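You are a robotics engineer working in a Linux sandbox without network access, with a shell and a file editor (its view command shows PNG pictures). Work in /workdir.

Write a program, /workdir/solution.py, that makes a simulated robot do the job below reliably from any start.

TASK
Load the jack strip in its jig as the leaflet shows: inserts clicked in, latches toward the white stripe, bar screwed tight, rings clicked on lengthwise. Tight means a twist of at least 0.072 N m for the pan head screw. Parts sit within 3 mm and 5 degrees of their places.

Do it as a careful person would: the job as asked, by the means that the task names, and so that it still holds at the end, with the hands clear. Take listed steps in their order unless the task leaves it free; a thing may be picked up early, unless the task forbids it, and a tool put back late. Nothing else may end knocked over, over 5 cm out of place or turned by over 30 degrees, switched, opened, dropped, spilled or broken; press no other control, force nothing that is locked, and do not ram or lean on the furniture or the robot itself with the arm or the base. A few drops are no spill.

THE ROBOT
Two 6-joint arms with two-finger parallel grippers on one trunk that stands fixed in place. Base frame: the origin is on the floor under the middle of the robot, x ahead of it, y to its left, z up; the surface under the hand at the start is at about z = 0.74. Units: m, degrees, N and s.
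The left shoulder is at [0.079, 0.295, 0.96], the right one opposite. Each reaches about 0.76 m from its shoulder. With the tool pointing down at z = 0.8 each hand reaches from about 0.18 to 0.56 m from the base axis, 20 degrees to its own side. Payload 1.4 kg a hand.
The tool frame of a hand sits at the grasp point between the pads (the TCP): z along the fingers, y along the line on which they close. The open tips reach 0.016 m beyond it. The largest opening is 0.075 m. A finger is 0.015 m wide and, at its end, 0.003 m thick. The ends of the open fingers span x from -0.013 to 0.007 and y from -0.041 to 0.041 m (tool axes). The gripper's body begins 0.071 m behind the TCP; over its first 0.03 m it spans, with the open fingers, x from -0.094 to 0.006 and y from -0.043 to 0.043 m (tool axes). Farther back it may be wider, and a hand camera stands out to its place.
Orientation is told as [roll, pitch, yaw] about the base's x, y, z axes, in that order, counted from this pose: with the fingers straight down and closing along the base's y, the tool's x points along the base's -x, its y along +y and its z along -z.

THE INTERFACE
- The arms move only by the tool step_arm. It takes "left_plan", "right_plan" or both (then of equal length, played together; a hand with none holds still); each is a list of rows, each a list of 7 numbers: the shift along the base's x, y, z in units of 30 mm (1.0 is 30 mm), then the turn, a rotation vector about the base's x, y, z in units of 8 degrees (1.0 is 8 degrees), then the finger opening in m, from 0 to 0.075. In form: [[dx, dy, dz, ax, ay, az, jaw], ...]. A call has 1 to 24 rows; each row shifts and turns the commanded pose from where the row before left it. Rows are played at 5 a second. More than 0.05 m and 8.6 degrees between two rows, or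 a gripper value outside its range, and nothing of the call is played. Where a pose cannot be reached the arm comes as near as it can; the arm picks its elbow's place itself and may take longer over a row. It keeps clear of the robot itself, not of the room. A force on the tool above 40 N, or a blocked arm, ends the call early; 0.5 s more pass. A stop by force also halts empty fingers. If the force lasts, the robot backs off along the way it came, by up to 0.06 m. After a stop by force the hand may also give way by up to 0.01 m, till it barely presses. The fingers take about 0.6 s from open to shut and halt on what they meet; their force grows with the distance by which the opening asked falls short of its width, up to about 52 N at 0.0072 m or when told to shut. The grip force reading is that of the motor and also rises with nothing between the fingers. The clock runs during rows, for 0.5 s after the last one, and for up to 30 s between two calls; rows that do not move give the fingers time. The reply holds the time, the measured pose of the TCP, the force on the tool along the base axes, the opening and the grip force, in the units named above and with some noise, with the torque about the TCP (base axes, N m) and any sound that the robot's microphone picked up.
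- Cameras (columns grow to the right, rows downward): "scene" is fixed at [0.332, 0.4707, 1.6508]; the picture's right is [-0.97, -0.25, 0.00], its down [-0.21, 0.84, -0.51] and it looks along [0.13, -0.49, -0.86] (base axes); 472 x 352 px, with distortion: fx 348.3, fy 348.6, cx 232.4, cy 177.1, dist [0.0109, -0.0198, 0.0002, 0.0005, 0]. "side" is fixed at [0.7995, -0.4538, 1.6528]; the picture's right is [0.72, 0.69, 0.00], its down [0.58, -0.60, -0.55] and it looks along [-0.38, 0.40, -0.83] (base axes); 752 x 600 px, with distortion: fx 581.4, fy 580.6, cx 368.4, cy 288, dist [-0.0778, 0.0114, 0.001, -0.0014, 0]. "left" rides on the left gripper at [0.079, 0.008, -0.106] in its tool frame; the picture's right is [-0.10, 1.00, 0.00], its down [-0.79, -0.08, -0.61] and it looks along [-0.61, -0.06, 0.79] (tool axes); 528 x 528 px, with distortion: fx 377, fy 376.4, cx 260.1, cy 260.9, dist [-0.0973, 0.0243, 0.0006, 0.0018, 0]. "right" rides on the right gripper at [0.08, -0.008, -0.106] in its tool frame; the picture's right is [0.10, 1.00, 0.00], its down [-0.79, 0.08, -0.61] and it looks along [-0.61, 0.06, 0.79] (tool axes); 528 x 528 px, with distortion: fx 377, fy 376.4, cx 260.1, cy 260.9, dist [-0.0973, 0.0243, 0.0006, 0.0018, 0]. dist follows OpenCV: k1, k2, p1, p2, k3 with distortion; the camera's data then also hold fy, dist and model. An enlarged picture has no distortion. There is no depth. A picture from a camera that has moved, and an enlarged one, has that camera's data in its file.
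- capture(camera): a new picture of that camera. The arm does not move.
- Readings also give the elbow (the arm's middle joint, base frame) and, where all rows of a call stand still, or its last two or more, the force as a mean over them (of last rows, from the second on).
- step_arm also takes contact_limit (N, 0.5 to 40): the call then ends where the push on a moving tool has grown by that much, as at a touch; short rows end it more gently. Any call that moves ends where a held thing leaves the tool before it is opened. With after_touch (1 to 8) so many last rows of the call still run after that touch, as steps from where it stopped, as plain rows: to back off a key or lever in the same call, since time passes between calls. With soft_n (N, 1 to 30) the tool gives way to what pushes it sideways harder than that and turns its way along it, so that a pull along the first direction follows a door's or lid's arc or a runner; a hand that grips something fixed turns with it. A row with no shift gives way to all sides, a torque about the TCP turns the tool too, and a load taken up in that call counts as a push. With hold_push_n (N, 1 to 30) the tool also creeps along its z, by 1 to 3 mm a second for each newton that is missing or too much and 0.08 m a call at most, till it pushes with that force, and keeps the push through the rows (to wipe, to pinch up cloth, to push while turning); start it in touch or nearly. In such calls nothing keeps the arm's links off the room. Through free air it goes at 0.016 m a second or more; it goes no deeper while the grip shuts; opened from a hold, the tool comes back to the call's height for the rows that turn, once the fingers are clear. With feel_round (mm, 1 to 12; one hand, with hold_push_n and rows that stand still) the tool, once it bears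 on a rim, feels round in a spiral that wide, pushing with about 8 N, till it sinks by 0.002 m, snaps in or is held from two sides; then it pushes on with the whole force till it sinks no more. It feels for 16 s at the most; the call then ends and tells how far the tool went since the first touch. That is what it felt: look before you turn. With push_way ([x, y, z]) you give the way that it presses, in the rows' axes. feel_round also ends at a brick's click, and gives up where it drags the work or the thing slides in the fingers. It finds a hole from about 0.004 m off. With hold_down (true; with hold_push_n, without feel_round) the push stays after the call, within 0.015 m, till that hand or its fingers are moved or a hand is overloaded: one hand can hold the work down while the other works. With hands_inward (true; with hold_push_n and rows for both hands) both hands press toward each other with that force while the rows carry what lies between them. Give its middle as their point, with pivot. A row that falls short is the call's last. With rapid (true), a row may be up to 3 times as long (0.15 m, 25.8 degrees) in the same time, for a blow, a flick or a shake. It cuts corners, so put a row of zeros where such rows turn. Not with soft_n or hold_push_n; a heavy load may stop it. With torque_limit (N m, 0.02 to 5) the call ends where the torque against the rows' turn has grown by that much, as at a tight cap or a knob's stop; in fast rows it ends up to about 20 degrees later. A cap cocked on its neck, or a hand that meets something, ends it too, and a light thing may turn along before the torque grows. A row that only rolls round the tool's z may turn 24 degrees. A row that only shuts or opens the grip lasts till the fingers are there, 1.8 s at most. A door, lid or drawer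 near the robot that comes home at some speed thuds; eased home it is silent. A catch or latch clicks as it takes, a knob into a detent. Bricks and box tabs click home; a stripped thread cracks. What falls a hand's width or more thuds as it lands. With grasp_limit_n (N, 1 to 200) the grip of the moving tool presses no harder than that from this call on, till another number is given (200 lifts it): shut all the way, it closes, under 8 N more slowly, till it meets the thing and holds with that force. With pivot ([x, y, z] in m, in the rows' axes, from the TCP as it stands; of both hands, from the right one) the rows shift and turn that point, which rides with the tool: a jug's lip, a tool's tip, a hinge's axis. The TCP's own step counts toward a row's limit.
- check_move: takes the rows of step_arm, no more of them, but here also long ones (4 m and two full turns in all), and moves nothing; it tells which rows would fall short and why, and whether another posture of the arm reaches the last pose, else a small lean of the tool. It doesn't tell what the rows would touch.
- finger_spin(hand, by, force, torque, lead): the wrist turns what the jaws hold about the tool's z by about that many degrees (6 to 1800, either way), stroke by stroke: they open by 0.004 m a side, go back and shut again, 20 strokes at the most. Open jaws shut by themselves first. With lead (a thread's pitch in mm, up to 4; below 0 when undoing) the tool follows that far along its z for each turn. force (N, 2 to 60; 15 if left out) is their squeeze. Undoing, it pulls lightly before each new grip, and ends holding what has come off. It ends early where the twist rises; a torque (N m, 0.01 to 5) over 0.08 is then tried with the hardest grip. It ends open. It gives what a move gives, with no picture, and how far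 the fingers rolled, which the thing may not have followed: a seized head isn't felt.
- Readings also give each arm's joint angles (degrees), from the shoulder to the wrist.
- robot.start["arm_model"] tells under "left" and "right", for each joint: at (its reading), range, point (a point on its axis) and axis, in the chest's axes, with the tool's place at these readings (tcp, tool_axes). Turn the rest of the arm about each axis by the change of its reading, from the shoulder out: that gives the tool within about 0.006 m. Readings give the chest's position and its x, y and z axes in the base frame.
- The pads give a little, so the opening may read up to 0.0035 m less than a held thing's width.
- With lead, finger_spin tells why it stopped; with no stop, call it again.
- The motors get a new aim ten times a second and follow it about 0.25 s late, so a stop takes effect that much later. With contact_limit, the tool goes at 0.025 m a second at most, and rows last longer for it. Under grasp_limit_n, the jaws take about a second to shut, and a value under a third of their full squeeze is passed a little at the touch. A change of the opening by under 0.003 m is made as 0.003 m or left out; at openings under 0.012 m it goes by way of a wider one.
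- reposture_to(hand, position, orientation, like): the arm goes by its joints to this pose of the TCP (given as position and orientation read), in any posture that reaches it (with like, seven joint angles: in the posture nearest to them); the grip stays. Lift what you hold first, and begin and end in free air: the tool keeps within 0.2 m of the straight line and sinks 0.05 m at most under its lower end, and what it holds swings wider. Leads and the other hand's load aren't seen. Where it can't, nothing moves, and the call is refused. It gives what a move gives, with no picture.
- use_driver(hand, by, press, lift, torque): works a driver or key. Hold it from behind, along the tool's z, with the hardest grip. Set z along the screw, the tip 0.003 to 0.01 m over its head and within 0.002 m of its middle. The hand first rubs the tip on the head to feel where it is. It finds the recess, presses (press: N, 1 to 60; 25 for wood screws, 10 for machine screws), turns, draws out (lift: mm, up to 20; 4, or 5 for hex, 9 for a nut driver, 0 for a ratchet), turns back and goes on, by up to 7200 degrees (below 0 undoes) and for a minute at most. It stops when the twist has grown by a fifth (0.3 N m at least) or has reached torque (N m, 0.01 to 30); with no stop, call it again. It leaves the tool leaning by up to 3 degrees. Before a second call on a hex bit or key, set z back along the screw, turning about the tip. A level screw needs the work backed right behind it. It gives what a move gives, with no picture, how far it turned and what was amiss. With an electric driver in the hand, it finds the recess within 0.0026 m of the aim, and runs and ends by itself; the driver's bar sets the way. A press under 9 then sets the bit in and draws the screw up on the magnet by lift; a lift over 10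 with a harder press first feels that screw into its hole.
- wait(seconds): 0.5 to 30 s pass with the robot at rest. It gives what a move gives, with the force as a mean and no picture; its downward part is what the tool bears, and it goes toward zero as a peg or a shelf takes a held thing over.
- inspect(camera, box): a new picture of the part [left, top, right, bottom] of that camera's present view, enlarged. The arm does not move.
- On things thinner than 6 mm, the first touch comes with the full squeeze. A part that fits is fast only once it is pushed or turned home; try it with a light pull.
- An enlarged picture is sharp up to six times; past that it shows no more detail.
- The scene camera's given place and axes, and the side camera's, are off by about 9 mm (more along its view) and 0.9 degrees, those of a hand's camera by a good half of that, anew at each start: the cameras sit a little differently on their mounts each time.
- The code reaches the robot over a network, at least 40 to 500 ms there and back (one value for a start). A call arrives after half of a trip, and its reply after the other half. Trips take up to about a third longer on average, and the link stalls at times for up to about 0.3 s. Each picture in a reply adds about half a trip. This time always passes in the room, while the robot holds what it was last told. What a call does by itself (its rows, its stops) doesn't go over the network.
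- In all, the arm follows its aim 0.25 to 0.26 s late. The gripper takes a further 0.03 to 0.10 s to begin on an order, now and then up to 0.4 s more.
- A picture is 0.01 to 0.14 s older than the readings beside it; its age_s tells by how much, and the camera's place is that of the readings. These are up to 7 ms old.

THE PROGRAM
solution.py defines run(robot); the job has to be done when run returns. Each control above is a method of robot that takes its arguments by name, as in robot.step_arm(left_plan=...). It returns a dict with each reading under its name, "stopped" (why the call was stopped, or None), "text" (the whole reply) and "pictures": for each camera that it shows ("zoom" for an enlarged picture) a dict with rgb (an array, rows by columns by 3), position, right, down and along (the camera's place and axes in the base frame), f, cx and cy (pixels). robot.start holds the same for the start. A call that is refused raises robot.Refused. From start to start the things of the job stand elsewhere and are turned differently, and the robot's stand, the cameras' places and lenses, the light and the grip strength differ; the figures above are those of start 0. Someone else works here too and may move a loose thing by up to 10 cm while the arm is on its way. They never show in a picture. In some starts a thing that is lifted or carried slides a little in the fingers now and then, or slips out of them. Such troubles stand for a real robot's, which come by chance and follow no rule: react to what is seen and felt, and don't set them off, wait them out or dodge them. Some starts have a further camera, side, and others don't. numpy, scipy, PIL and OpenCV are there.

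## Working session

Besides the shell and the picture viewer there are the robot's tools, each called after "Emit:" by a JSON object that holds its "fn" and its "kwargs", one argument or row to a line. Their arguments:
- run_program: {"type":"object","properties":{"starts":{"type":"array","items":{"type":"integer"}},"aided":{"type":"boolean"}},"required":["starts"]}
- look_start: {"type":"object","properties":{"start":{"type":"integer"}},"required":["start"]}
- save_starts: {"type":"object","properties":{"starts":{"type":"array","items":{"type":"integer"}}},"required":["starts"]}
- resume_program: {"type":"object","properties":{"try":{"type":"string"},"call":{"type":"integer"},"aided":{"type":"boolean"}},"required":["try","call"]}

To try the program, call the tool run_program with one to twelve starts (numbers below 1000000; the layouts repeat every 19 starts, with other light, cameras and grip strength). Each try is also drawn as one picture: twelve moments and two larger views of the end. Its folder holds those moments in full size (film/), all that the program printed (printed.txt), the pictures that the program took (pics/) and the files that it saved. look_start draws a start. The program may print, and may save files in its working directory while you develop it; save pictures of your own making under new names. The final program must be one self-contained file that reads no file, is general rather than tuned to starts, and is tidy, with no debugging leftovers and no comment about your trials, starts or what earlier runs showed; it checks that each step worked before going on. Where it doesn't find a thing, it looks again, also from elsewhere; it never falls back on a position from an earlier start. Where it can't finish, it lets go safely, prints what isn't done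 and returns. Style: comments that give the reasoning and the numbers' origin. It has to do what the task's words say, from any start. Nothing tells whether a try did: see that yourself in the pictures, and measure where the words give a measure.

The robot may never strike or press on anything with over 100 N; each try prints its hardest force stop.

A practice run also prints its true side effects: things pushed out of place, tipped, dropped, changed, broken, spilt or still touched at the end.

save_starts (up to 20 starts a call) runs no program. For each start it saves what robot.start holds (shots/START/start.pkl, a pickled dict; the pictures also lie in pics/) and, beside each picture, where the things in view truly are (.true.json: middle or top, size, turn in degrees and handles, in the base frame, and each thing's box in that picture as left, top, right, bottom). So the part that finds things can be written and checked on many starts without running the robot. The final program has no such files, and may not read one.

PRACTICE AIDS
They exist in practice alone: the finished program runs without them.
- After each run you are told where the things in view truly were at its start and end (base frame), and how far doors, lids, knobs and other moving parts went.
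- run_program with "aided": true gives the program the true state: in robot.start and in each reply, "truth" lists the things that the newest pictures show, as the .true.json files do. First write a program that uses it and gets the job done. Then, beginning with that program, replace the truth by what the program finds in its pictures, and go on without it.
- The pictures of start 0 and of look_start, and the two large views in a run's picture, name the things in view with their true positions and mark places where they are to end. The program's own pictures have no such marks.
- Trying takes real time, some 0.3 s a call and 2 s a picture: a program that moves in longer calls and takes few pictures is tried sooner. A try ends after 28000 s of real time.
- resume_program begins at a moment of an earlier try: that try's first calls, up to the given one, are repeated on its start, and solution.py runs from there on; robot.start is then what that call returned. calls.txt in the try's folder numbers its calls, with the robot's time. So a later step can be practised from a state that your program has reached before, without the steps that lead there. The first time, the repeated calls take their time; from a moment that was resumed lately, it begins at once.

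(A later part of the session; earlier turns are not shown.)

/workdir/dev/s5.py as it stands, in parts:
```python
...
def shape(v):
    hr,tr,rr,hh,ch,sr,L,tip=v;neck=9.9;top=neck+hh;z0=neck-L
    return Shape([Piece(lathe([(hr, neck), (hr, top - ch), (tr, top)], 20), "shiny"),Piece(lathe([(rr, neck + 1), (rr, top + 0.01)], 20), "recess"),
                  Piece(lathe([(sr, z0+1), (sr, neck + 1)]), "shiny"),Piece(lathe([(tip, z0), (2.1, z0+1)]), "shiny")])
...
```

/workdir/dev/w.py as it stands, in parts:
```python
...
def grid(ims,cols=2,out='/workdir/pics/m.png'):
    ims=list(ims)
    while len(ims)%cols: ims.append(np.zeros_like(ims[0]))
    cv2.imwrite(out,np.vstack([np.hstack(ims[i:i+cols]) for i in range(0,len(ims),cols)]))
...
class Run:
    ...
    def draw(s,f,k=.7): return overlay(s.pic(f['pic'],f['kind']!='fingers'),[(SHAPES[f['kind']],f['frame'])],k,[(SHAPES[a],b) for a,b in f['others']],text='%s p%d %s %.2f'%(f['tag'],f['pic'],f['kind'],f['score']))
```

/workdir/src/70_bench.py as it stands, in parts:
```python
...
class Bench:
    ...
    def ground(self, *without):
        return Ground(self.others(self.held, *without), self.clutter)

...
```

Emit:
{"fn": "run_program", "kwargs": {
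  "starts": [96,2,7,12,15,17],
  "aided": true
}}

```text
start 96: the program ran to its end; ended at 394 s after 203 calls; force stops 0; side effects: none; picture: runs/037_start96/film.png
truly, at the start (base frame, m): cable support bar middle [0.518, 0.201, 0.746], turned 3.0 degrees; blue data jack middle [0.475, 0.277, 0.755], turned -111.0 degrees; yellow phone jack middle [0.374, -0.161, 0.755], turned -98.0 degrees; white coax coupler middle [0.403, 0.245, 0.757], turned -115.0 degrees; blue data jack middle [0.411, -0.19, 0.755], turned 4.0 degrees; green fiber coupler middle [0.415, -0.238, 0.756], turned -100.0 degrees; red alarm jack middle [0.516, 0.27, 0.755], turned 59.0 degrees; blue data jack middle [0.517, 0.343, 0.755], turned -114.0 degrees; white coax coupler middle [0.419, -0.14, 0.757], turned -69.0 degrees; yellow phone jack middle [0.511, -0.232, 0.755], turned 4.0 degrees; green fiber coupler middle [0.627, -0.174, 0.756], turned -97.0 degrees; pan head screw middle [0.6, 0.36, 0.757], turned -90.0 degrees; orange cable ring middle [0.6, -0.245, 0.762], turned 0.0 degrees; orange cable ring middle [0.6, -0.295, 0.762], turned 0.0 degrees; cross screwdriver middle [0.527, -0.436, 0.755], turned 23.0 degrees
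truly, at the end (base frame, m): cable support bar middle [0.505, -0.001, 0.81], turned 90.0 degrees; blue data jack middle [0.475, 0.277, 0.755], turned -111.0 degrees; yellow phone jack middle [0.374, -0.161, 0.755], turned -98.0 degrees; white coax coupler middle [0.403, 0.245, 0.757], turned -115.0 degrees; blue data jack middle [0.411, -0.19, 0.755], turned 4.0 degrees; green fiber coupler middle [0.415, -0.238, 0.756], turned -100.0 degrees; red alarm jack middle [0.516, 0.27, 0.755], turned 59.0 degrees; blue data jack middle [0.517, 0.343, 0.755], turned -114.0 degrees; white coax coupler middle [0.419, -0.14, 0.757], turned -69.0 degrees; yellow phone jack middle [0.511, -0.232, 0.755], turned 4.0 degrees; green fiber coupler middle [0.627, -0.174, 0.756], turned -97.0 degrees; pan head screw middle [0.6, 0.36, 0.757], turned -90.0 degrees; orange cable ring middle [0.6, -0.245, 0.762], turned 0.0 degrees; orange cable ring middle [0.6, -0.295, 0.762], turned 0.0 degrees; cross screwdriver middle [0.527, -0.436, 0.755], turned 23.0 degrees
   3.4 c1   TRUE cable support bar [0.518, 0.201, 0.746] 3.00 0
 171.0 c80 DO s
 174.9 c84 ROLL [1.71 1.19 1.2  0.83]
 174.9 c84 DO L
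 191.8 c92   TRUE cable support bar [0.517, 0.202, 0.767] 3.00 0
 197.6 c93   TRUE cable support bar [0.323, 0.003, 0.832] 0.00 2
 201.2 c94   TRUE cable support bar [0.323, 0.004, 0.765] 0.00 1
 202.1 c95   TRUE cable support bar [0.323, 0.004, 0.753] 0.00 1
 203.3 c96   TRUE cable support bar [0.324, 0.004, 0.747] 0.00 1
 204.9 c97   TRUE cable support bar [0.325, 0.003, 0.746] 0.00 0
 208.0 c100 DO s
 223.4 c107 ROLL [1.55 0.96 1.06 0.8 ]
 223.4 c107 DO L
 245.0 c115   TRUE cable support bar [0.325, 0.004, 0.746] 0.00 0
 246.6 c116   TRUE cable support bar [0.324, 0.004, 0.769] 0.00 0
 250.5 c117   TRUE cable support bar [0.323, 0.003, 0.763] 0.00 0
 251.3 c118   TRUE cable support bar [0.322, 0.003, 0.755] 0.00 0
 252.7 c119   TRUE cable support bar [0.323, 0.003, 0.746] 0.00 0
 257.3 c123 DO R
 264.2 c128 ROLL [1.72 0.99 1.18 0.83]
 264.2 c128 DO L
 278.7 c135   TRUE cable support bar [0.323, 0.003, 0.767] 0.00 0
 283.1 c136   TRUE cable support bar [0.323, 0.003, 0.763] 0.00 1
 283.9 c137   TRUE cable support bar [0.322, 0.004, 0.754] 0.00 1
 289.6 c142 DO R
 304.8 c149 ROLL [1.7  0.87 1.29 0.89]
 321.2 c157   TRUE cable support bar [0.322, 0.002, 0.767] 0.00 0
 327.3 c159   TRUE cable support bar [0.456, 0.007, 0.857] 66.00 7
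 331.7 c160   TRUE cable support bar [0.502, -0.005, 0.82] 90.00 1
 338.4 c162   TRUE cable support bar [0.504, -0.004, 0.822] 90.00 1
 341.0 c165   TRUE cable support bar [0.505, -0.003, 0.819] 90.00 1
 341.0 c166   TRUE cable support bar [0.504, -0.004, 0.818] 90.00 1
 343.8 c168   TRUE cable support bar [0.508, -0.001, 0.827] 90.00 1
 346.6 c171   TRUE cable support bar [0.506, -0.002, 0.822] 90.00 0
 349.4 c174   TRUE cable support bar [0.505, -0.002, 0.821] 90.00 0
 352.3 c178   TRUE cable support bar [0.505, -0.002, 0.82] 90.00 0
 355.0 c180   TRUE cable support bar [0.505, -0.002, 0.822] 90.00 0
 356.0 c181   TRUE cable support bar [0.506, -0.001, 0.819] 90.00 0
 358.6 c184   TRUE cable support bar [0.506, 0.0, 0.818] 90.00 0
 358.6 c186   TRUE cable support bar [0.506, 0.0, 0.817] 90.00 0
 362.2 c187   TRUE cable support bar [0.505, -0.001, 0.81] 90.00 0

start 2: the program ran to its end; ended at 584 s after 265 calls; force stops 0; side effects: none; picture: runs/037_start2/film.png
truly, at the start (base frame, m): cable support bar middle [0.519, 0.194, 0.746], turned 16.0 degrees; blue data jack middle [0.452, 0.286, 0.755], turned -56.0 degrees; yellow phone jack middle [0.437, -0.252, 0.755], turned -42.0 degrees; white coax coupler middle [0.536, 0.346, 0.757], turned -77.0 degrees; blue data jack middle [0.495, -0.26, 0.755], turned 11.0 degrees; green fiber coupler middle [0.341, -0.252, 0.756], turned -112.0 degrees; red alarm jack middle [0.507, 0.267, 0.755], turned 71.0 degrees; blue data jack middle [0.489, 0.345, 0.755], turned -136.0 degrees; white coax coupler middle [0.609, -0.145, 0.757], turned -90.0 degrees; yellow phone jack middle [0.466, -0.348, 0.755], turned -8.0 degrees; green fiber coupler middle [0.548, -0.199, 0.756], turned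 -106.0 degrees; pan head screw middle [0.6, 0.36, 0.757], turned -90.0 degrees; orange cable ring middle [0.6, -0.245, 0.762], turned 0.0 degrees; pan head screw middle [0.6, 0.31, 0.757], turned -90.0 degrees; orange cable ring middle [0.6, -0.295, 0.762], turned 0.0 degrees; cross screwdriver middle [0.584, -0.434, 0.755], turned -20.0 degrees
truly, at the end (base frame, m): cable support bar middle [0.505, 0.0, 0.81], turned 90.0 degrees; blue data jack middle [0.452, 0.286, 0.755], turned -56.0 degrees; yellow phone jack middle [0.437, -0.252, 0.755], turned -42.0 degrees; white coax coupler middle [0.536, 0.346, 0.757], turned -77.0 degrees; blue data jack middle [0.495, -0.26, 0.755], turned 11.0 degrees; green fiber coupler middle [0.341, -0.252, 0.756], turned -112.0 degrees; red alarm jack middle [0.507, 0.267, 0.755], turned 71.0 degrees; blue data jack middle [0.489, 0.345, 0.755], turned -136.0 degrees; white coax coupler middle [0.609, -0.145, 0.757], turned -90.0 degrees; yellow phone jack middle [0.466, -0.348, 0.755], turned -8.0 degrees; green fiber coupler middle [0.548, -0.199, 0.756], turned -106.0 degrees; pan head screw middle [0.6, 0.36, 0.757], turned -90.0 degrees; orange cable ring middle [0.6, -0.245, 0.762], turned 0.0 degrees; pan head screw middle [0.6, 0.31, 0.757], turned -90.0 degrees; orange cable ring middle [0.6, -0.295, 0.762], turned 0.0 degrees; cross screwdriver middle [0.584, -0.434, 0.755], turned -20.0 degrees
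59.00 68
 312.4 c134   TRUE cable support bar [0.366, 0.002, 0.75] -60.00 70
 312.4 c134 TIP at [ 1.22  0.81  2.13  1.02 -1.04 -0.64]
 318.8 c139 DO R
 334.7 c146 ROLL [1.04 0.61 0.68 0.56]
 334.7 c146 DO L
 360.6 c156   TRUE cable support bar [0.376, 0.006, 0.766] -60.00 0
 366.5 c157   TRUE cable support bar [0.365, 0.001, 0.779] -60.00 67
 368.1 c158   TRUE cable support bar [0.365, 0.001, 0.764] -60.00 67
 369.2 c159   TRUE cable support bar [0.366, 0.001, 0.754] -60.00 67
 371.0 c160   TRUE cable support bar [0.368, 0.002, 0.749] -61.00 69
 371.0 c160 TIP at [ 1.85  0.49  2.46  1.24 -0.91 -0.64]
 372.8 c161   TRUE cable support bar [0.369, 0.002, 0.75] -61.00 67
 374.7 c162   TRUE cable support bar [0.365, 0.0, 0.748] -61.00 90
 377.6 c165 DO R
 393.6 c172 ROLL [0.82 0.95 1.09 1.4 ]
 424.9 c184   TRUE cable support bar [0.366, -0.001, 0.77] -61.00 90
 431.6 c186   TRUE cable support bar [0.376, -0.023, 0.816] 7.00 64
 437.1 c187   TRUE cable support bar [0.364, 0.0, 0.819] 42.00 37
 441.3 c188   TRUE cable support bar [0.36, 0.003, 0.768] 43.00 37
 442.7 c189   TRUE cable support bar [0.361, 0.002, 0.761] 42.00 36
 445.0 c190   TRUE cable support bar [0.364, 0.0, 0.752] 42.00 35
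 445.0 c190 TIP at [ 1.3  -0.79 -0.9  -0.32 -0.78  0.05]
 446.6 c191   TRUE cable support bar [0.364, 0.0, 0.749] 42.00 32
 448.6 c192   TRUE cable support bar [0.361, 0.003, 0.746] 42.00 0
 469.5 c202 ROLL [1.5  1.17 1.02 0.85]
 502.1 c214   TRUE cable support bar [0.36, 0.004, 0.746] 42.00 0
 503.9 c215   TRUE cable support bar [0.36, 0.005, 0.766] 42.00 0
 510.3 c217   TRUE cable support bar [0.501, 0.006, 0.827] 89.00 2
 511.6 c218   TRUE cable support bar [0.501, 0.006, 0.822] 89.00 2
 518.4 c220   TRUE cable support bar [0.501, 0.006, 0.822] 90.00 2
 521.6 c223   TRUE cable support bar [0.506, 0.002, 0.824] 90.00 0
 521.6 c224   TRUE cable support bar [0.505, 0.003, 0.821] 90.00 1
 524.9 c226   TRUE cable support bar [0.505, 0.001, 0.822] 90.00 0
 528.4 c229   TRUE cable support bar [0.505, 0.002, 0.816] 90.00 0
 531.7 c232   TRUE cable support bar [0.505, 0.002, 0.817] 90.00 0
 535.1 c235   TRUE cable support bar [0.507, -0.001, 0.819] 90.00 0
 535.1 c236   TRUE cable support bar [0.507, -0.001, 0.818] 90.00 0
 538.3 c238   TRUE cable support bar [0.506, -0.001, 0.819] 90.00 0
 541.6 c241   TRUE cable support bar [0.504, 0.001, 0.815] 90.00 1
 545.0 c244   TRUE cable support bar [0.505, 0.0, 0.817] 90.00 0
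 549.2 c247   TRUE cable support bar [0.505, 0.0, 0.81] 90.00 0

start 7: the program ran to its end; ended at 435 s after 217 calls; force stops 0; side effects: none; picture: runs/037_start7/film.png
truly, at the start (base frame, m): cable support bar middle [0.518, 0.228, 0.746], turned -6.0 degrees; blue data jack middle [0.404, 0.278, 0.755], turned -77.0 degrees; yellow phone jack middle [0.424, -0.221, 0.755], turned -89.0 degrees; white coax coupler middle [0.468, 0.374, 0.757], turned -93.0 degrees; blue data jack middle [0.342, -0.274, 0.755], turned 4.0 degrees; green fiber coupler middle [0.412, -0.359, 0.756], turned -107.0 degrees; red alarm jack middle [0.536, 0.284, 0.755], turned 110.0 degrees; blue data jack middle [0.415, 0.354, 0.755], turned -76.0 degrees; white coax coupler middle [0.536, -0.221, 0.757], turned -56.0 degrees; yellow phone jack middle [0.492, -0.253, 0.755], turned 20.0 degrees; green fiber coupler middle [0.657, -0.201, 0.756], turned -102.0 degrees; orange cable ring middle [0.6, -0.245, 0.762], turned 0.0 degrees; pan head screw middle [0.6, 0.31, 0.757], turned -90.0 degrees; orange cable ring middle [0.6, -0.295, 0.762], turned 0.0 degrees; jack strip middle [0.505, 0.0, 0.784], turned -90.0 degrees; cross screwdriver middle [0.651, -0.432, 0.755], turned 19.0 degrees
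truly, at the end (base frame, m): cable support bar middle [0.505, -0.001, 0.81], turned 90.0 degrees; blue data jack middle [0.404, 0.278, 0.755], turned -77.0 degrees; yellow phone jack middle [0.424, -0.221, 0.755], turned -89.0 degrees; white coax coupler middle [0.468, 0.374, 0.757], turned -93.0 degrees; blue data jack middle [0.342, -0.274, 0.755], turned 4.0 degrees; green fiber coupler middle [0.412, -0.359, 0.756], turned -107.0 degrees; red alarm jack middle [0.536, 0.284, 0.755], turned 110.0 degrees; blue data jack middle [0.415, 0.354, 0.755], turned -76.0 degrees; white coax coupler middle [0.536, -0.221, 0.757], turned -56.0 degrees; yellow phone jack middle [0.492, -0.253, 0.755], turned 20.0 degrees; green fiber coupler middle [0.657, -0.201, 0.756], turned -102.0 degrees; orange cable ring middle [0.6, -0.245, 0.762], turned 0.0 degrees; pan head screw middle [0.6, 0.31, 0.757], turned -90.0 degrees; orange cable ring middle [0.6, -0.295, 0.762], turned 0.0 degrees
0.228, 0.746] -6.00 0
 178.4 c82 DO s
 189.4 c87 ROLL [1.46 1.14 1.04 0.9 ]
 189.4 c87 DO L
 203.7 c93   TRUE cable support bar [0.518, 0.227, 0.746] -6.00 0
 205.3 c94   TRUE cable support bar [0.518, 0.227, 0.764] -6.00 0
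 211.1 c95   TRUE cable support bar [0.324, -0.007, 0.828] 0.00 1
 215.0 c96   TRUE cable support bar [0.325, -0.006, 0.761] 0.00 1
 215.8 c97   TRUE cable support bar [0.325, -0.006, 0.753] 0.00 1
 217.2 c98   TRUE cable support bar [0.324, -0.005, 0.746] 0.00 0
 221.9 c102 DO s
 237.1 c109 ROLL [1.72 1.04 1.41 0.94]
 237.1 c109 DO L
 259.3 c118   TRUE cable support bar [0.325, -0.005, 0.746] 0.00 0
 260.9 c119   TRUE cable support bar [0.324, -0.005, 0.767] 0.00 0
 265.3 c120   TRUE cable support bar [0.324, -0.007, 0.764] 0.00 1
 266.3 c121   TRUE cable support bar [0.324, -0.006, 0.751] 0.00 1
 267.5 c122   TRUE cable support bar [0.325, -0.006, 0.746] 0.00 0
 272.1 c126 DO R
 287.5 c133 ROLL [1.74 1.12 1.42 0.67]
 287.5 c133 DO L
 312.4 c144   TRUE cable support bar [0.326, -0.006, 0.767] 0.00 0
 316.7 c145   TRUE cable support bar [0.327, -0.007, 0.761] 0.00 1
 317.6 c146   TRUE cable support bar [0.327, -0.006, 0.752] 0.00 1
 318.8 c147   TRUE cable support bar [0.327, -0.006, 0.746] 0.00 0
 323.2 c151 DO R
 338.4 c158 ROLL [1.72 1.03 1.4  0.91]
 355.0 c166   TRUE cable support bar [0.327, -0.007, 0.766] 0.00 0
 355.0 c167   TRUE cable support bar [0.327, -0.007, 0.767] 0.00 0
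 361.3 c168   TRUE cable support bar [0.464, 0.003, 0.855] 69.00 5
 365.5 c169   TRUE cable support bar [0.501, -0.004, 0.817] 90.00 1
 372.5 c171   TRUE cable support bar [0.501, -0.004, 0.818] 90.00 1
 375.5 c174   TRUE cable support bar [0.507, 0.0, 0.824] 90.00 1
 378.3 c177   TRUE cable support bar [0.504, -0.002, 0.82] 90.00 0
 381.3 c180   TRUE cable support bar [0.504, -0.001, 0.82] 90.00 0
 384.4 c183   TRUE cable support bar [0.504, -0.002, 0.816] 90.00 0
 387.4 c186   TRUE cable support bar [0.507, 0.0, 0.82] 90.00 1
 390.2 c189   TRUE cable support bar [0.507, -0.001, 0.818] 90.00 1
 390.2 c191   TRUE cable support bar [0.506, -0.001, 0.818] 90.00 0
 393.0 c192   TRUE cable support bar [0.507, 0.0, 0.818] 90.00 1
 395.8 c195   TRUE cable support bar [0.504, -0.002, 0.813] 90.00 0
 398.8 c198   TRUE cable support bar [0.505, -0.001, 0.816] 90.00 0
 398.8 c199   TRUE cable support bar [0.505, -0.001, 0.815] 90.00 0
 402.4 c201   TRUE cable support bar [0.505, -0.001, 0.81] 90.00 0
 402.4 c202   TRUE cable support bar [0.506, -0.001, 0.81] 90.00 0

start 12: the program ran to its end; ended at 536 s after 268 calls; force stops 0; side effects: none; picture: runs/037_start12/film.png
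truly, at the start (base frame, m): cable support bar middle [0.544, 0.203, 0.746], turned 1.0 degrees; blue data jack middle [0.484, 0.265, 0.755], turned -71.0 degrees; yellow phone jack middle [0.401, -0.169, 0.755], turned -45.0 degrees; white coax coupler middle [0.538, 0.377, 0.757], turned -73.0 degrees; blue data jack middle [0.521, -0.244, 0.755], turned 24.0 degrees; green fiber coupler middle [0.428, -0.336, 0.756], turned -68.0 degrees; red alarm jack middle [0.426, 0.272, 0.755], turned 70.0 degrees; blue data jack middle [0.427, 0.335, 0.755], turned -153.0 degrees; white coax coupler middle [0.436, -0.265, 0.757], turned -98.0 degrees; yellow phone jack middle [0.557, -0.31, 0.755], turned -21.0 degrees; green fiber coupler middle [0.423, -0.222, 0.756], turned -93.0 degrees; pan head screw middle [0.6, 0.36, 0.757], turned -90.0 degrees; orange cable ring middle [0.6, -0.245, 0.762], turned 0.0 degrees; pan head screw middle [0.6, 0.31, 0.757], turned -90.0 degrees; orange cable ring middle [0.6, -0.295, 0.762], turned 0.0 degrees; jack strip middle [0.505, 0.0, 0.784], turned -90.0 degrees
truly, at the end (base frame, m): cable support bar middle [0.505, -0.001, 0.81], turned 90.0 degrees; blue data jack middle [0.484, 0.265, 0.755], turned -71.0 degrees; yellow phone jack middle [0.401, -0.169, 0.755], turned -45.0 degrees; white coax coupler middle [0.538, 0.377, 0.757], turned -73.0 degrees; blue data jack middle [0.521, -0.244, 0.755], turned 24.0 degrees; green fiber coupler middle [0.428, -0.336, 0.756], turned -68.0 degrees; red alarm jack middle [0.426, 0.272, 0.755], turned 70.0 degrees; blue data jack middle [0.427, 0.335, 0.755], turned -153.0 degrees; white coax coupler middle [0.436, -0.265, 0.757], turned -98.0 degrees; yellow phone jack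 middle [0.557, -0.31, 0.755], turned -21.0 degrees; green fiber coupler middle [0.423, -0.222, 0.756], turned -93.0 degrees; pan head screw middle [0.6, 0.36, 0.757], turned -90.0 degrees; orange cable ring middle [0.6, -0.245, 0.762], turned 0.0 degrees; pan head screw middle [0.6, 0.31, 0.757], turned -90.0 degrees; orange cable ring middle [0.6, -0.295, 0.762], turned 0.0 degrees; cross screwdriver middle [0.436, -0.444, 0.755], turned 2.0 degrees
R it is no longer where it was seen
the bar: it is no longer where it was seen
   3.4 c1   TRUE cable support bar [0.544, 0.203, 0.746] 1.00 0
 176.6 c80 DO s
 180.5 c84 ROLL [1.71 1.27 1.19 0.99]
 180.5 c84 DO L
 195.7 c91   TRUE cable support bar [0.544, 0.202, 0.766] 1.00 0
 201.5 c92   TRUE cable support bar [0.344, 0.005, 0.825] 0.00 1
 205.2 c93   TRUE cable support bar [0.347, 0.003, 0.759] 0.00 3
 206.1 c94   TRUE cable support bar [0.347, 0.003, 0.756] 0.00 5
 213.3 c99 DO s
 218.3 c103 ROLL [1.33 1.28 1.15 1.3 ]
 218.3 c103 DO L
 230.4 c109   TRUE cable support bar [0.347, 0.004, 0.756] 0.00 5
 232.0 c110   TRUE cable support bar [0.347, 0.004, 0.776] 0.00 5
 236.1 c111   TRUE cable support bar [0.346, 0.005, 0.763] 0.00 4
 236.9 c112   TRUE cable support bar [0.346, 0.005, 0.756] 0.00 5
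 243.4 c117 DO R
 250.3 c122 ROLL [1.24 1.29 1.09 0.95]
 267.5 c127 TROUBLE it is no longer where it was seen
 296.6 c141 DO L
 319.1 c151   TRUE cable support bar [0.346, 0.005, 0.777] 0.00 5
 323.3 c152   TRUE cable support bar [0.347, 0.005, 0.758] 0.00 4
 324.1 c153   TRUE cable support bar [0.347, 0.005, 0.756] 0.00 5
 330.9 c158 DO R
 337.8 c163 ROLL [1.28 1.16 1.08 0.95]
 363.0 c171 TROUBLE it is no longer where it was seen
 400.0 c191 ROLL [1.28 1.03 1.11 0.89]
 430.7 c203   TRUE cable support bar [0.346, 0.003, 0.777] 0.00 5
 436.7 c205   TRUE cable support bar [0.341, 0.005, 0.811] 90.00 1
 439.9 c206   TRUE cable support bar [0.34, 0.002, 0.763] 90.00 1
 440.9 c207   TRUE cable support bar [0.341, 0.003, 0.752] 90.00 1
 442.1 c208   TRUE cable support bar [0.341, 0.003, 0.746] 90.00 0
 463.9 c221   TRUE cable support bar [0.34, 0.003, 0.746] 90.00 0
 465.4 c222   TRUE cable support bar [0.34, 0.004, 0.767] 90.00 0
 471.5 c224   TRUE cable support bar [0.498, 0.001, 0.838] 90.00 0
 474.1 c225   TRUE cable support bar [0.501, -0.003, 0.819] 90.00 1
 483.4 c230   TRUE cable support bar [0.505, 0.0, 0.824] 90.00 0
 486.2 c233   TRUE cable support bar [0.505, -0.001, 0.821] 90.00 0
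 488.9 c236   TRUE cable support bar [0.505, -0.001, 0.817] 90.00 0
 491.5 c241   TRUE cable support bar [0.505, -0.002, 0.817] 90.00 0
 494.2 c242   TRUE cable support bar [0.505, -0.001, 0.812] 90.00 0
 496.9 c245   TRUE cable support bar [0.507, 0.002, 0.82] 90.00 1
 499.6 c248   TRUE cable support bar [0.503, -0.001, 0.814] 90.00 1
 502.3 c251   TRUE cable support bar [0.506, 0.001, 0.821] 90.00 1
 504.2 c252   TRUE cable support bar [0.505, -0.001, 0.81] 90.00 0

start 15: the program ran to its end; ended at 590 s after 258 calls; force stops 0; side effects: none; picture: runs/037_start15/film.png
truly, at the start (base frame, m): cable support bar middle [0.571, 0.192, 0.746], turned -18.0 degrees; blue data jack middle [0.363, 0.266, 0.755], turned -94.0 degrees; yellow phone jack middle [0.465, -0.193, 0.755], turned -67.0 degrees; white coax coupler middle [0.519, 0.377, 0.757], turned -88.0 degrees; blue data jack middle [0.387, -0.155, 0.755], turned 33.0 degrees; green fiber coupler middle [0.356, -0.276, 0.756], turned -100.0 degrees; red alarm jack middle [0.467, 0.27, 0.755], turned 54.0 degrees; blue data jack middle [0.502, 0.337, 0.755], turned -123.0 degrees; white coax coupler middle [0.55, -0.198, 0.757], turned -90.0 degrees; yellow phone jack middle [0.434, -0.366, 0.755], turned -28.0 degrees; green fiber coupler middle [0.539, -0.299, 0.756], turned -124.0 degrees; pan head screw middle [0.6, 0.36, 0.757], turned -90.0 degrees; orange cable ring middle [0.6, -0.245, 0.762], turned 0.0 degrees; orange cable ring middle [0.6, -0.295, 0.762], turned 0.0 degrees; cross screwdriver middle [0.667, -0.421, 0.755], turned -22.0 degrees
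truly, at the end (base frame, m): cable support bar middle [0.505, 0.0, 0.81], turned 90.0 degrees; blue data jack middle [0.363, 0.266, 0.755], turned -94.0 degrees; yellow phone jack middle [0.465, -0.193, 0.755], turned -67.0 degrees; white coax coupler middle [0.519, 0.377, 0.757], turned -88.0 degrees; blue data jack middle [0.387, -0.155, 0.755], turned 33.0 degrees; green fiber coupler middle [0.356, -0.276, 0.756], turned -100.0 degrees; red alarm jack middle [0.467, 0.27, 0.755], turned 54.0 degrees; blue data jack middle [0.502, 0.337, 0.755], turned -123.0 degrees; white coax coupler middle [0.55, -0.198, 0.757], turned -90.0 degrees; yellow phone jack middle [0.434, -0.366, 0.755], turned -28.0 degrees; green fiber coupler middle [0.539, -0.299, 0.756], turned -124.0 degrees; pan head screw middle [0.6, 0.36, 0.757], turned -90.0 degrees; orange cable ring middle [0.6, -0.245, 0.762], turned 0.0 degrees; orange cable ring middle [0.6, -0.295, 0.762], turned 0.0 degrees
   TRUE cable support bar [0.33, -0.002, 0.767] -1.00 0
 311.7 c121   TRUE cable support bar [0.329, -0.001, 0.757] 0.00 0
 313.4 c122   TRUE cable support bar [0.329, -0.001, 0.746] 0.00 0
 319.3 c126 DO R
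 335.8 c133 ROLL [1.61 0.99 1.15 0.82]
 335.8 c133 DO L
 362.3 c142   TRUE cable support bar [0.329, 0.0, 0.746] 0.00 0
 364.2 c143   TRUE cable support bar [0.329, -0.001, 0.769] 0.00 0
 368.5 c144   TRUE cable support bar [0.331, -0.001, 0.764] 0.00 0
 369.7 c145   TRUE cable support bar [0.331, -0.001, 0.755] 0.00 0
 371.4 c146   TRUE cable support bar [0.331, -0.001, 0.747] 0.00 0
 373.1 c147   TRUE cable support bar [0.331, -0.001, 0.746] 0.00 0
 377.0 c150 DO R
 393.2 c157 ROLL [1.61 0.96 1.13 0.85]
 417.2 c166   TRUE cable support bar [0.331, -0.001, 0.766] 0.00 0
 424.3 c168   TRUE cable support bar [0.453, 0.004, 0.85] 66.00 8
 428.7 c169   TRUE cable support bar [0.503, -0.003, 0.822] 90.00 1
 436.3 c171   TRUE cable support bar [0.502, -0.003, 0.822] 90.00 1
 440.2 c174   TRUE cable support bar [0.505, -0.001, 0.822] 90.00 1
 444.4 c177   TRUE cable support bar [0.504, -0.002, 0.813] 90.00 1
 448.6 c180   TRUE cable support bar [0.506, -0.001, 0.819] 90.00 1
 448.6 c181   TRUE cable support bar [0.506, -0.001, 0.818] 90.00 1
 453.6 c183   TRUE cable support bar [0.505, 0.0, 0.81] 90.00 1
 465.2 c194 TROUBLE it missed its pockets
 472.0 c197   TRUE cable support bar [0.505, 0.0, 0.827] 90.00 1
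 473.1 c198   TRUE cable support bar [0.505, 0.0, 0.827] 90.00 0
 485.8 c201   TRUE cable support bar [0.377, -0.168, 0.92] 51.00 1
 496.1 c205   TRUE cable support bar [0.505, -0.006, 0.844] 89.00 1
 498.5 c206   TRUE cable support bar [0.504, -0.006, 0.822] 89.00 1
 505.8 c208   TRUE cable support bar [0.503, -0.006, 0.821] 89.00 1
 509.6 c211   TRUE cable support bar [0.507, -0.001, 0.824] 90.00 1
 513.6 c216   TRUE cable support bar [0.506, -0.001, 0.824] 90.00 1
 517.6 c217   TRUE cable support bar [0.503, -0.002, 0.82] 90.00 0
 517.6 c218   TRUE cable support bar [0.504, -0.001, 0.822] 90.00 0
 521.7 c220   TRUE cable support bar [0.505, 0.0, 0.823] 90.00 1
 525.8 c223   TRUE cable support bar [0.503, -0.001, 0.814] 90.00 0
 529.8 c226   TRUE cable support bar [0.505, 0.001, 0.818] 90.00 1
 537.8 c232   TRUE cable support bar [0.504, 0.0, 0.815] 90.00 0
 541.8 c235   TRUE cable support bar [0.506, 0.001, 0.819] 90.00 1
 549.8 c241   TRUE cable support bar [0.507, 0.001, 0.819] 90.00 1
 552.0 c242   TRUE cable support bar [0.505, 0.0, 0.81] 90.00 0

start 17: the program ran to its end; ended at 457 s after 205 calls; force stops 0; side effects: none; picture: runs/037_start17/film.png
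truly, at the start (base frame, m): cable support bar middle [0.591, 0.211, 0.746], turned 0.0 degrees; blue data jack middle [0.372, 0.293, 0.755], turned -97.0 degrees; yellow phone jack middle [0.355, -0.106, 0.755], turned -99.0 degrees; white coax coupler middle [0.436, 0.244, 0.757], turned -80.0 degrees; blue data jack middle [0.454, -0.179, 0.755], turned -22.0 degrees; green fiber coupler middle [0.355, -0.321, 0.756], turned -129.0 degrees; red alarm jack middle [0.436, 0.288, 0.755], turned 72.0 degrees; blue data jack middle [0.5, 0.361, 0.755], turned -98.0 degrees; white coax coupler middle [0.415, -0.267, 0.757], turned -69.0 degrees; yellow phone jack middle [0.462, -0.302, 0.755], turned 3.0 degrees; green fiber coupler middle [0.55, -0.284, 0.756], turned -95.0 degrees; pan head screw middle [0.6, 0.36, 0.757], turned -90.0 degrees; orange cable ring middle [0.6, -0.245, 0.762], turned 0.0 degrees; pan head screw middle [0.6, 0.31, 0.757], turned -90.0 degrees; orange cable ring middle [0.6, -0.295, 0.762], turned 0.0 degrees; cross screwdriver middle [0.511, -0.423, 0.755], turned -16.0 degrees
truly, at the end (base frame, m): cable support bar middle [0.506, 0.0, 0.81], turned -90.0 degrees; blue data jack middle [0.372, 0.293, 0.755], turned -97.0 degrees; yellow phone jack middle [0.355, -0.106, 0.755], turned -99.0 degrees; white coax coupler middle [0.436, 0.244, 0.757], turned -80.0 degrees; blue data jack middle [0.454, -0.179, 0.755], turned -22.0 degrees; green fiber coupler middle [0.355, -0.321, 0.756], turned -129.0 degrees; red alarm jack middle [0.436, 0.288, 0.755], turned 72.0 degrees; blue data jack middle [0.5, 0.361, 0.755], turned -98.0 degrees; white coax coupler middle [0.415, -0.267, 0.757], turned -69.0 degrees; yellow phone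 jack middle [0.462, -0.302, 0.755], turned 3.0 degrees; green fiber coupler middle [0.55, -0.284, 0.756], turned -95.0 degrees; pan head screw middle [0.6, 0.36, 0.757], turned -90.0 degrees; orange cable ring middle [0.6, -0.245, 0.762], turned 0.0 degrees; pan head screw middle [0.6, 0.31, 0.757], turned -90.0 degrees; orange cable ring middle [0.6, -0.295, 0.762], turned 0.0 degrees; cross screwdriver middle [0.511, -0.423, 0.755], turned -16.0 degrees
   3.5 c1   TRUE cable support bar [0.591, 0.211, 0.746] 0.00 0
 188.2 c83 DO s
 198.3 c88 ROLL [1.53 1.39 1.12 1.05]
 198.3 c88 DO L
 211.3 c93   TRUE cable support bar [0.592, 0.211, 0.746] 0.00 0
 213.0 c94   TRUE cable support bar [0.588, 0.211, 0.764] 0.00 1
 219.2 c95   TRUE cable support bar [0.393, 0.005, 0.833] 0.00 1
 224.1 c96   TRUE cable support bar [0.342, -0.012, 0.762] 0.00 1
 225.2 c97   TRUE cable support bar [0.342, -0.01, 0.753] 0.00 1
 226.7 c98   TRUE cable support bar [0.343, -0.011, 0.746] 0.00 0
 231.6 c102 DO s
 247.8 c109 ROLL [1.62 1.1  1.2  1.11]
 247.8 c109 DO L
 271.4 c117   TRUE cable support bar [0.343, -0.009, 0.746] 0.00 0
 273.1 c118   TRUE cable support bar [0.341, -0.009, 0.768] 0.00 0
 277.6 c119   TRUE cable support bar [0.341, -0.009, 0.764] 0.00 1
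 278.7 c120   TRUE cable support bar [0.341, -0.01, 0.754] 0.00 1
 280.2 c121   TRUE cable support bar [0.342, -0.011, 0.746] 0.00 1
 281.8 c122   TRUE cable support bar [0.342, -0.011, 0.746] 0.00 0
 285.2 c125 DO R
 301.1 c132 ROLL [1.49 0.87 1.   0.79]
 301.1 c132 DO L
 326.0 c141   TRUE cable support bar [0.341, -0.01, 0.767] 0.00 0
 330.5 c142   TRUE cable support bar [0.34, -0.01, 0.764] 0.00 1
 331.6 c143   TRUE cable support bar [0.341, -0.01, 0.752] 0.00 1
 332.9 c144   TRUE cable support bar [0.341, -0.011, 0.746] 0.00 0
 337.8 c148 DO R
 353.9 c155 ROLL [1.61 1.14 1.16 1.09]
 385.1 c166   TRUE cable support bar [0.341, -0.005, 0.746] 0.00 0
 386.8 c167   TRUE cable support bar [0.342, -0.007, 0.769] 0.00 0
 386.8 c168   TRUE cable support bar [0.342, -0.007, 0.769] 1.00 0
 393.2 c169   TRUE cable support bar [0.462, -0.005, 0.857] -66.00 7
 397.9 c170   TRUE cable support bar [0.503, 0.007, 0.822] -90.00 2
 405.5 c173   TRUE cable support bar [0.504, 0.007, 0.822] -90.00 2
 407.6 c175   TRUE cable support bar [0.505, 0.0, 0.821] -90.00 0
 407.6 c177   TRUE cable support bar [0.505, 0.0, 0.822] -90.00 0
 410.9 c178   TRUE cable support bar [0.505, 0.001, 0.815] -90.00 0
 414.3 c181   TRUE cable support bar [0.505, 0.001, 0.816] -90.00 0
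 417.7 c184   TRUE cable support bar [0.506, 0.0, 0.815] -90.00 0
 421.4 c187   TRUE cable support bar [0.507, 0.0, 0.813] -90.00 1
 425.8 c190   TRUE cable support bar [0.506, 0.0, 0.81] -90.00 0
```

```bash
cd /workdir; for s in 96 7 17 2; do echo == $s; grep -h -A1 "TIP slack\| take \|TIP at" runs/037_start$s/log.txt | grep -v "^--\|mv \|travel" | head -8 | sed 's/-90\. */_/g' | cut -c1-420; done; grep -h "DO\|ROLL\|TIP at\|TROUBLE\|TRUE cable" runs/037_start2/log.txt | head -30
```

```text
== 96
 174.9 c84 take bar -0.86 left 16.00 [ 0. -5.  4.]
 191.8 c92 TIP slack [______________4. _______19. _27. _20. _20. ____21. _22. _30. _14. _______1.] room [ -8. -28.  -8. -25.  -8. -37.  -8. -37.  -8. -37. -29. -29. -29. -29. -29. -29. -37. -14. -37.  -9. -37.  -8. -29.  -8. -24.  -8. -28.  -9. -24. -13.  -8. -17.  -8.  -9. -29. -29. -29. -29. -29. -29. -14.  -8. -17.  -8. -13.  -8.  -9. -24.]
 223.4 c107 take bar -0.72 left 16.00 [0. 0. 1.]
 246.6 c116 TIP slack [_24. _20. _13. __21. _21. _27. _23. _______2. ______________________3. _28.] room [ -7. -24. -12. -24. -16. -20. -20.  -7. -16.  -7. -29. -29. -29. -29. -29. -29.  -7. -16.  -7. -20.  -7. -16. -24. -12. -24.  -7. -28.  -7. -39.  -7. -39.  -7. -39.  -7. -39. -29. -29. -29. -29. -29. -14. -39.  -7. -39.  -7. -39.  -7. -32.]
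 264.2 c128 take bar -0.93 left 16.00 [ 0. -0.  0.]
 278.7 c135 TIP slack [____________________3. _28. _24. _20. _12. ____21. _21. _26. _23. _______2.] room [ -7. -28.  -7. -28.  -7. -39.  -7. -39.  -7. -39. -29. -39. -29. -29. -29. -29. -39. -14. -39.  -7. -39.  -7. -31.  -7. -28.  -7. -28. -12. -20. -16.  -7. -19.  -7. -16. -29. -29. -29. -29. -29. -29. -16.  -7. -19.  -7. -16.  -7. -12. -24.]
 304.8 c149 take bar 1.53 right 16.10 [ -0. -20.   1.]
== 7
 189.4 c87 take bar -0.43 left 16.00 [ 0.  0. -6.]
 205.3 c94 TIP slack [_26. _23. _11. __18. _18. _24. _19. _______1. ______________________2. _27.] room [ -7. -27. -12. -27. -19.  -7. -19.  -7. -19.  -7. -29. -29. -32. -32. -29. -29.  -7. -19.  -7. -19.  -7. -19. -27. -12. -27.  -7. -27.  -7. -39.  -7. -39.  -7. -39.  -7. -39. -29. -32. -32. -29. -29.  -7. -39.  -7. -39.  -7. -39.  -7. -31.]
 237.1 c109 take bar -0.95 left 16.00 [ 0. -0.  0.]
 260.9 c119 TIP slack [____________________3. _28. _26. _23. _10. ____18. _18. _24. _20. _______0.] room [ -7. -27.  -7. -27.  -7. -39.  -7. -39.  -7. -39. -29. -39. -32. -32. -29. -29. -39.  -7. -39.  -7. -39.  -7. -31.  -7. -27.  -7. -27. -12.  -7. -19.  -7. -19.  -7. -19. -29. -29. -32. -32. -29. -29. -19.  -7. -19.  -7. -19.  -7. -12. -27.]
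 287.5 c133 take bar -0.98 left 16.00 [ 0. -0.  1.]
 312.4 c144 TIP slack [____________________3. _28. _26. _23. _10. ____18. _18. _24. _19. _______1.] room [ -7. -28.  -7. -28.  -7. -39.  -7. -39.  -7. -39. -29. -39. -32. -32. -29. -29. -39.  -7. -39.  -7. -39.  -7. -31.  -7. -28.  -7. -28. -12.  -7. -19.  -7. -19.  -7. -19. -29. -29. -32. -32. -29. -29. -19.  -7. -19.  -7. -19.  -7. -12. -28.]
 338.4 c158 take bar 1.78 right 16.10 [ -0. -20.   1.]
== 17
 198.3 c88 take bar -0.00 left 16.00 [  0. -15.  -1.]
 213.0 c94 TIP slack [_22. _28. _24.  15.  15.  16. _23. _12. _______0. ___________________________] room [-27. -27. -27. -27. -20. -22. -19.  -8. -19. -29. -18. -31. -29. -32. -17. -32. -16. -32. -16. -19. -22. -20. -22. -16. -27. -27. -27. -27. -31. -10. -31.  -8.  -8.  -8. -32. -18. -32. -29. -35. -17. -31.  -8. -29. -31. -10. -31. -14. -23.]
 247.8 c109 take bar -0.88 left 16.00 [-0. -0.  1.]
 273.1 c118 TIP slack [____________________0. _25. _28. _24. _12. ____16. _16. _23. _15. ________] room [-27. -27. -27. -27.  -7. -35.  -7. -39.  -7. -39. -18. -17. -29. -31. -17. -29. -39. -34. -39. -34. -32. -34. -20.  -8. -27. -27. -27. -27.  -7. -24. -34. -27. -34. -27. -34. -23. -29. -29. -31. -17. -27.  -7. -27.  -7. -24.  -7. -20. -20.]
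 301.1 c132 take bar -0.58 left 16.00 [ 0. -0.  1.]
 326.0 c141 TIP slack [_28. _24. _12. __16. _16. _23. _15. ______________________________1. _25.] room [-27. -27. -27. -27. -24.  -7. -27. -35. -27. -35. -23. -35. -29. -30. -17. -31.  -7. -27.  -7. -27.  -7. -24. -20. -20. -27. -27. -27. -27. -35.  -7. -39.  -7. -39.  -7. -17. -18. -31. -29. -31. -17. -35. -39. -35. -39. -34. -32.  -8. -20.]
 353.9 c155 take bar 1.46 left 16.10 [ -0. -20.   1.]
== 2
 197.2 c87 take bar -0.93 left 16.00 [ 0. -0. 16.]
 215.0 c94 TIP slack [______________________20. _25. _20. _21. ____20. _20. _26. _14. ________] room [-17.  -8. -17. -21. -13. -25.  -8. -25. -17. -17. -25. -25. -25. -25. -25. -33. -21. -17. -25.  -8. -25. -13.  -8. -17.  -8. -33.  -8. -28.  -8. -32.  -8. -36. -17. -36. -25. -28. -28. -28. -28. -25. -36. -17. -36.  -8. -32.  -8. -28.  -8.]
 229.3 c98 TIP at [ 2.38 -0.27  3.62  1.09 -0.59 -0.53]
 231.0 c99   TRUE cable support bar [0.375, 0.007, 0.746] -60.00 0
 278.5 c121 take bar -0.78 left 16.00 [  0.   0. -60.]
 301.8 c130 TIP slack [______________________20. _24. _20. _19. ____21. _20. _26. _14. ________] room [-19.  -7. -16. -20. -12. -24.  -7. -27. -17. -17. -25. -25. -25. -25. -25. -31. -24. -17. -27.  -7. -24. -12.  -7. -16.  -7. -31.  -7. -27.  -7. -31.  -7. -35. -17. -35. -25. -27. -27. -27. -27. -25. -35. -17. -35.  -7. -31.  -7. -27.  -7.]
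 312.4 c134 TIP at [ 1.22  0.81  2.13  1.02 -1.04 -0.64]
 334.7 c146 take bar -0.87 left 16.00 [  0.  -0. -60.]
   3.5 c1   TRUE cable support bar [0.519, 0.194, 0.746] 16.00 0
 192.4 c83 DO s
 197.2 c87 ROLL [1.72 1.25 1.2  0.83]
 197.2 c87 DO L
 215.0 c94   TRUE cable support bar [0.519, 0.194, 0.768] 16.00 0
 220.9 c95   TRUE cable support bar [0.411, 0.061, 0.839] -34.00 48
 226.3 c96   TRUE cable support bar [0.36, 0.001, 0.764] -59.00 68
 227.5 c97   TRUE cable support bar [0.361, 0.0, 0.755] -59.00 68
 229.3 c98   TRUE cable support bar [0.364, 0.001, 0.751] -60.00 70
 229.3 c98 TIP at [ 2.38 -0.27  3.62  1.09 -0.59 -0.53]
 231.0 c99   TRUE cable support bar [0.375, 0.007, 0.746] -60.00 0
 236.1 c103 DO s
 252.4 c108 TROUBLE it is no longer where it was seen
 278.5 c121 DO L
 300.0 c129   TRUE cable support bar [0.376, 0.008, 0.746] -60.00 0
 301.8 c130   TRUE cable support bar [0.376, 0.007, 0.765] -60.00 0
 307.7 c131   TRUE cable support bar [0.363, -0.001, 0.788] -59.00 67
 309.4 c132   TRUE cable support bar [0.363, 0.0, 0.764] -59.00 67
 310.6 c133   TRUE cable support bar [0.364, 0.0, 0.755] -59.00 68
 312.4 c134   TRUE cable support bar [0.366, 0.002, 0.75] -60.00 70
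 312.4 c134 TIP at [ 1.22  0.81  2.13  1.02 -1.04 -0.64]
 318.8 c139 DO R
 334.7 c146 ROLL [1.04 0.61 0.68 0.56]
 334.7 c146 DO L
 360.6 c156   TRUE cable support bar [0.376, 0.006, 0.766] -60.00 0
 366.5 c157   TRUE cable support bar [0.365, 0.001, 0.779] -60.00 67
 368.1 c158   TRUE cable support bar [0.365, 0.001, 0.764] -60.00 67
 369.2 c159   TRUE cable support bar [0.366, 0.001, 0.754] -60.00 67
 371.0 c160   TRUE cable support bar [0.368, 0.002, 0.749] -61.00 69
 371.0 c160 TIP at [ 1.85  0.49  2.46  1.24 -0.91 -0.64]
```

```bash
cd /workdir && grep -h " c9[4-9] \| c13[1-5] \| c15[7-9] \| c16[0-2] " runs/037_start2/log.txt | grep "mv\|TRUE cable\|TIP at" | cut -c1-230; grep -h " c10[4-8] \| c14[0-6] " runs/037_start2/log.txt | grep "fit" | cut -c1-160; cd dev; cat > h3.py <<'E'
from w import *
R=Run('037_start2')
g=cv2.imread('/workdir/runs/037_start96/ground.png');print(g.shape)
fs=[f for f in R.fits if f['tag']=='roll']
ims=[R.draw(f,.6) for f in (fs[4],fs[8],fs[15])]
h,w=ims[0].shape[:2]
ims.append(cv2.resize(cv2.copyMakeBorder(g,0,550,0,0,0),(w,h)))
grid(ims,2)
E
python3 h3.py
```

```text
 215.0 c94   TRUE cable support bar [0.519, 0.194, 0.768] 16.00 0
 215.0 c94   mv l 5 [ 14.  192.7  13.2] lag [ 0.1 -0.5 -3.3  0.1 -0.  -0. ] F [ 6.9 -0.4 -5. ] T [-0.02, -0.05, 0.01] jaw 15.50 50.40   
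 220.9 c95   TRUE cable support bar [0.411, 0.061, 0.839] -34.00 48
 220.9 c95   mv l 47 [-99.2  52.9  81.9] lag [ 61.   57.6  76.5 -16.7  13.5  22.7] F [ 3.4 -5.6 -0.8] T [-0.09, 0.08, 0.06] jaw 15.50 49.80   
 226.3 c96   TRUE cable support bar [0.36, 0.001, 0.764] -59.00 68
 226.3 c96   mv l 47 [-156.2   -8.7    3.8] lag [-2.3 -0.6 -3.  -0.8  0.6  0.3] F [0.1 3.3 0.7] T [0.02, 0.06, 0.01] jaw 15.50 50.60   
 227.5 c97   TRUE cable support bar [0.361, 0.0, 0.755] -59.00 68
 227.5 c97   mv l 2 [-154.6   -9.1   -4.8] lag [-2.  -1.2 -3.7 -0.8  0.8  0.5] F [-1.5  7.3  2.4] T [0.01, 0.07, 0.03] jaw 15.50 50.00   
 229.3 c98   TRUE cable support bar [0.364, 0.001, 0.751] -60.00 70
 229.3 c98   mv l 5 [-151.5   -8.6   -9.6] lag [ 0.6 -0.7  4.   0.5 -0.1 -0.1] F [-1.4  0.9  3.1] T [-0.02, 0.04, 0.05] jaw 15.50 49.70   
 229.3 c98 TIP at [ 2.38 -0.27  3.62  1.09 -0.59 -0.53]
 231.0 c99   TRUE cable support bar [0.375, 0.007, 0.746] -60.00 0
 231.0 c99   mv l 4 [-149.8   -8.1   -6.6] lag [ 2.1  0.2  7.   1.6 -1.2 -0.7] F [-0.4 -4.4  1.8] T [-0.05, 0.03, 0.03] jaw 22.30 0.00   
 307.7 c131   TRUE cable support bar [0.363, -0.001, 0.788] -59.00 67
 307.7 c131   mv l 29 [-158.7  -10.2   29.6] lag [-1.7 -1.2 21.5 -0.5  1.   0.4] F [-0.5  7.2  1.6] T [0.0, 0.08, 0.06] jaw 15.50 50.20   
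 309.4 c132   TRUE cable support bar [0.363, 0.0, 0.764] -59.00 67
 309.4 c132   mv l 29 [-159.1   -9.8    5.8] lag [-2.1 -0.6 -2.4 -0.5  1.   0.4] F [-0.9  5.1  1. ] T [0.02, 0.08, 0.01] jaw 15.50 50.40   
 310.6 c133   TRUE cable support bar [0.364, 0.0, 0.755] -59.00 68
 310.6 c133   mv l 2 [-157.3   -9.8   -3.4] lag [-1.5 -1.  -2.8 -0.9  0.9  0.4] F [-0.7  5.6  1.6] T [0.0, 0.08, 0.06] jaw 15.50 50.50   
 312.4 c134   TRUE cable support bar [0.366, 0.002, 0.75] -60.00 70
 312.4 c134   mv l 5 [-155.7   -8.6   -9.8] lag [-0.2  0.5  3.3  0.4 -0.2 -0.2] F [-0.3  5.3  4.7] T [-0.08, 0.06, 0.05] jaw 15.50 50.20   
 312.4 c134 TIP at [ 1.22  0.81  2.13  1.02 -1.04 -0.64]
 313.9 c135   mv l 4 [-154.4   -8.8   -6.9] lag [ 1.   0.6  6.2  1.4 -1.1 -0.8] F [ 0.2 -2.4  2.3] T [0.0, 0.06, 0.03] jaw 22.10 0.00   
 366.5 c157   TRUE cable support bar [0.365, 0.001, 0.779] -60.00 67
 366.5 c157   mv l 28 [-157.7   -9.5   20.9] lag [-1.2 -0.6 12.9 -0.6  0.7  0.5] F [-0.1  3.   2.3] T [0.02, 0.1, 0.03] jaw 15.30 49.80   
 368.1 c158   TRUE cable support bar [0.365, 0.001, 0.764] -60.00 67
 368.1 c158   mv l 28 [-157.9   -9.7    6.5] lag [-1.4 -0.6 -1.5 -0.6  0.7  0.5] F [-0.8  5.3  0.3] T [0.0, 0.08, 0.0] jaw 15.30 50.20   
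 369.2 c159   TRUE cable support bar [0.366, 0.001, 0.754] -60.00 67
 369.2 c159   mv l 2 [-157.7   -9.4   -3.7] lag [-1.9 -0.6 -2.  -0.8  0.7  0.6] F [-0.5  0.8  1.5] T [-0.04, 0.05, 0.06] jaw 15.30 50.40   
 371.0 c160   TRUE cable support bar [0.368, 0.002, 0.749] -61.00 69
 371.0 c160   mv l 5 [-154.6   -8.7   -9.7] lag [ 0.5  0.4  4.4  0.7 -0.4 -0.1] F [-0.8  5.6  5.5] T [-0.08, -0.03, 0.06] jaw 15.30 50.10   
 371.0 c160 TIP at [ 1.85  0.49  2.46  1.24 -0.91 -0.64]
 372.8 c161   TRUE cable support bar [0.369, 0.002, 0.75] -61.00 67
 372.8 c161   mv l 4 [-153.3   -8.4   -6.9] lag [ 1.7  1.   7.3  1.6 -1.1 -0.8] F [-0.5 -3.6  2.2] T [-0.01, 0.0, 0.0] jaw 21.90 0.00   
 374.7 c162   TRUE cable support bar [0.365, 0.0, 0.748] -61.00 90
 374.7 c162   mv l 7 [-169.8  -18.5   -6.6] lag [11.5  5.9  8.1  1.6 -1.  -0.7] F [0.3 8.  4.3] T [0.02, -0.08, 0.02] jaw 22.10 0.10   ["left hand out of reach, approached as far as the arm can: row 6 (row 6: the arm would meet th
 252.4 c108   fit roll p50 bar [-135.4    1.5  -23.1   -0.2   -0.1   29.3] 0.33
 252.4 c108   fit roll p50 bar [-137.1  -12.8  -15.1  -23.8   87.7   23.8] 0.24
 252.4 c108   fit roll p50 bar [-136.7    0.8  -11.1  -46.   174.    -0.1] 0.29
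 252.4 c108   fit roll p50 bar [-130.6   -3.7  -15.5  110.7   29.3 -110.6] 0.25
 334.7 c144   fit roll p57 bar [-134.9    3.1  -24.4   -0.2   -0.1   29.8] 0.36
 334.7 c144   fit roll p57 bar [-137.1  -12.9  -15.5  -24.1   87.6   24.1] 0.24
 334.7 c144   fit roll p57 bar [-136.5    0.8  -11.7  -46.4  173.8   -0.2] 0.29
 334.7 c144   fit roll p57 bar [-123.4  -18.1  -15.   110.3   29.8 -110.3] 0.24
 334.7 c146   fit end p58 bar [-134.2    4.4  -24.1   -0.2   -0.4   29.8] 0.28
 334.7 c146   fit end p59 bar [-132.7    4.6  -25.9   -0.5   -0.3   29.6] 0.39
 334.7 c146   fit end p58 bar [-136.8  -12.5  -15.   -24.3   87.5   24. ] 0.21
 334.7 c146   fit end p59 bar [-137.5  -12.8  -15.1  -24.    87.6   24.2] 0.15
 334.7 c146   fit end p58 bar [-135.7    0.5  -11.2  -46.5  173.4   -0.7] 0.19
 334.7 c146   fit end p59 bar [-135.2    0.4  -12.    46.3 -173.4    0.5] 0.19
 334.7 c146   fit end p58 bar [-122.5  -18.1  -15.4  110.    29.8 -110.6] 0.12
 334.7 c146   fit end p59 bar [-123.2  -18.   -14.9  110.4   29.9 -110.3] 0.20
(650, 1200, 3)
```

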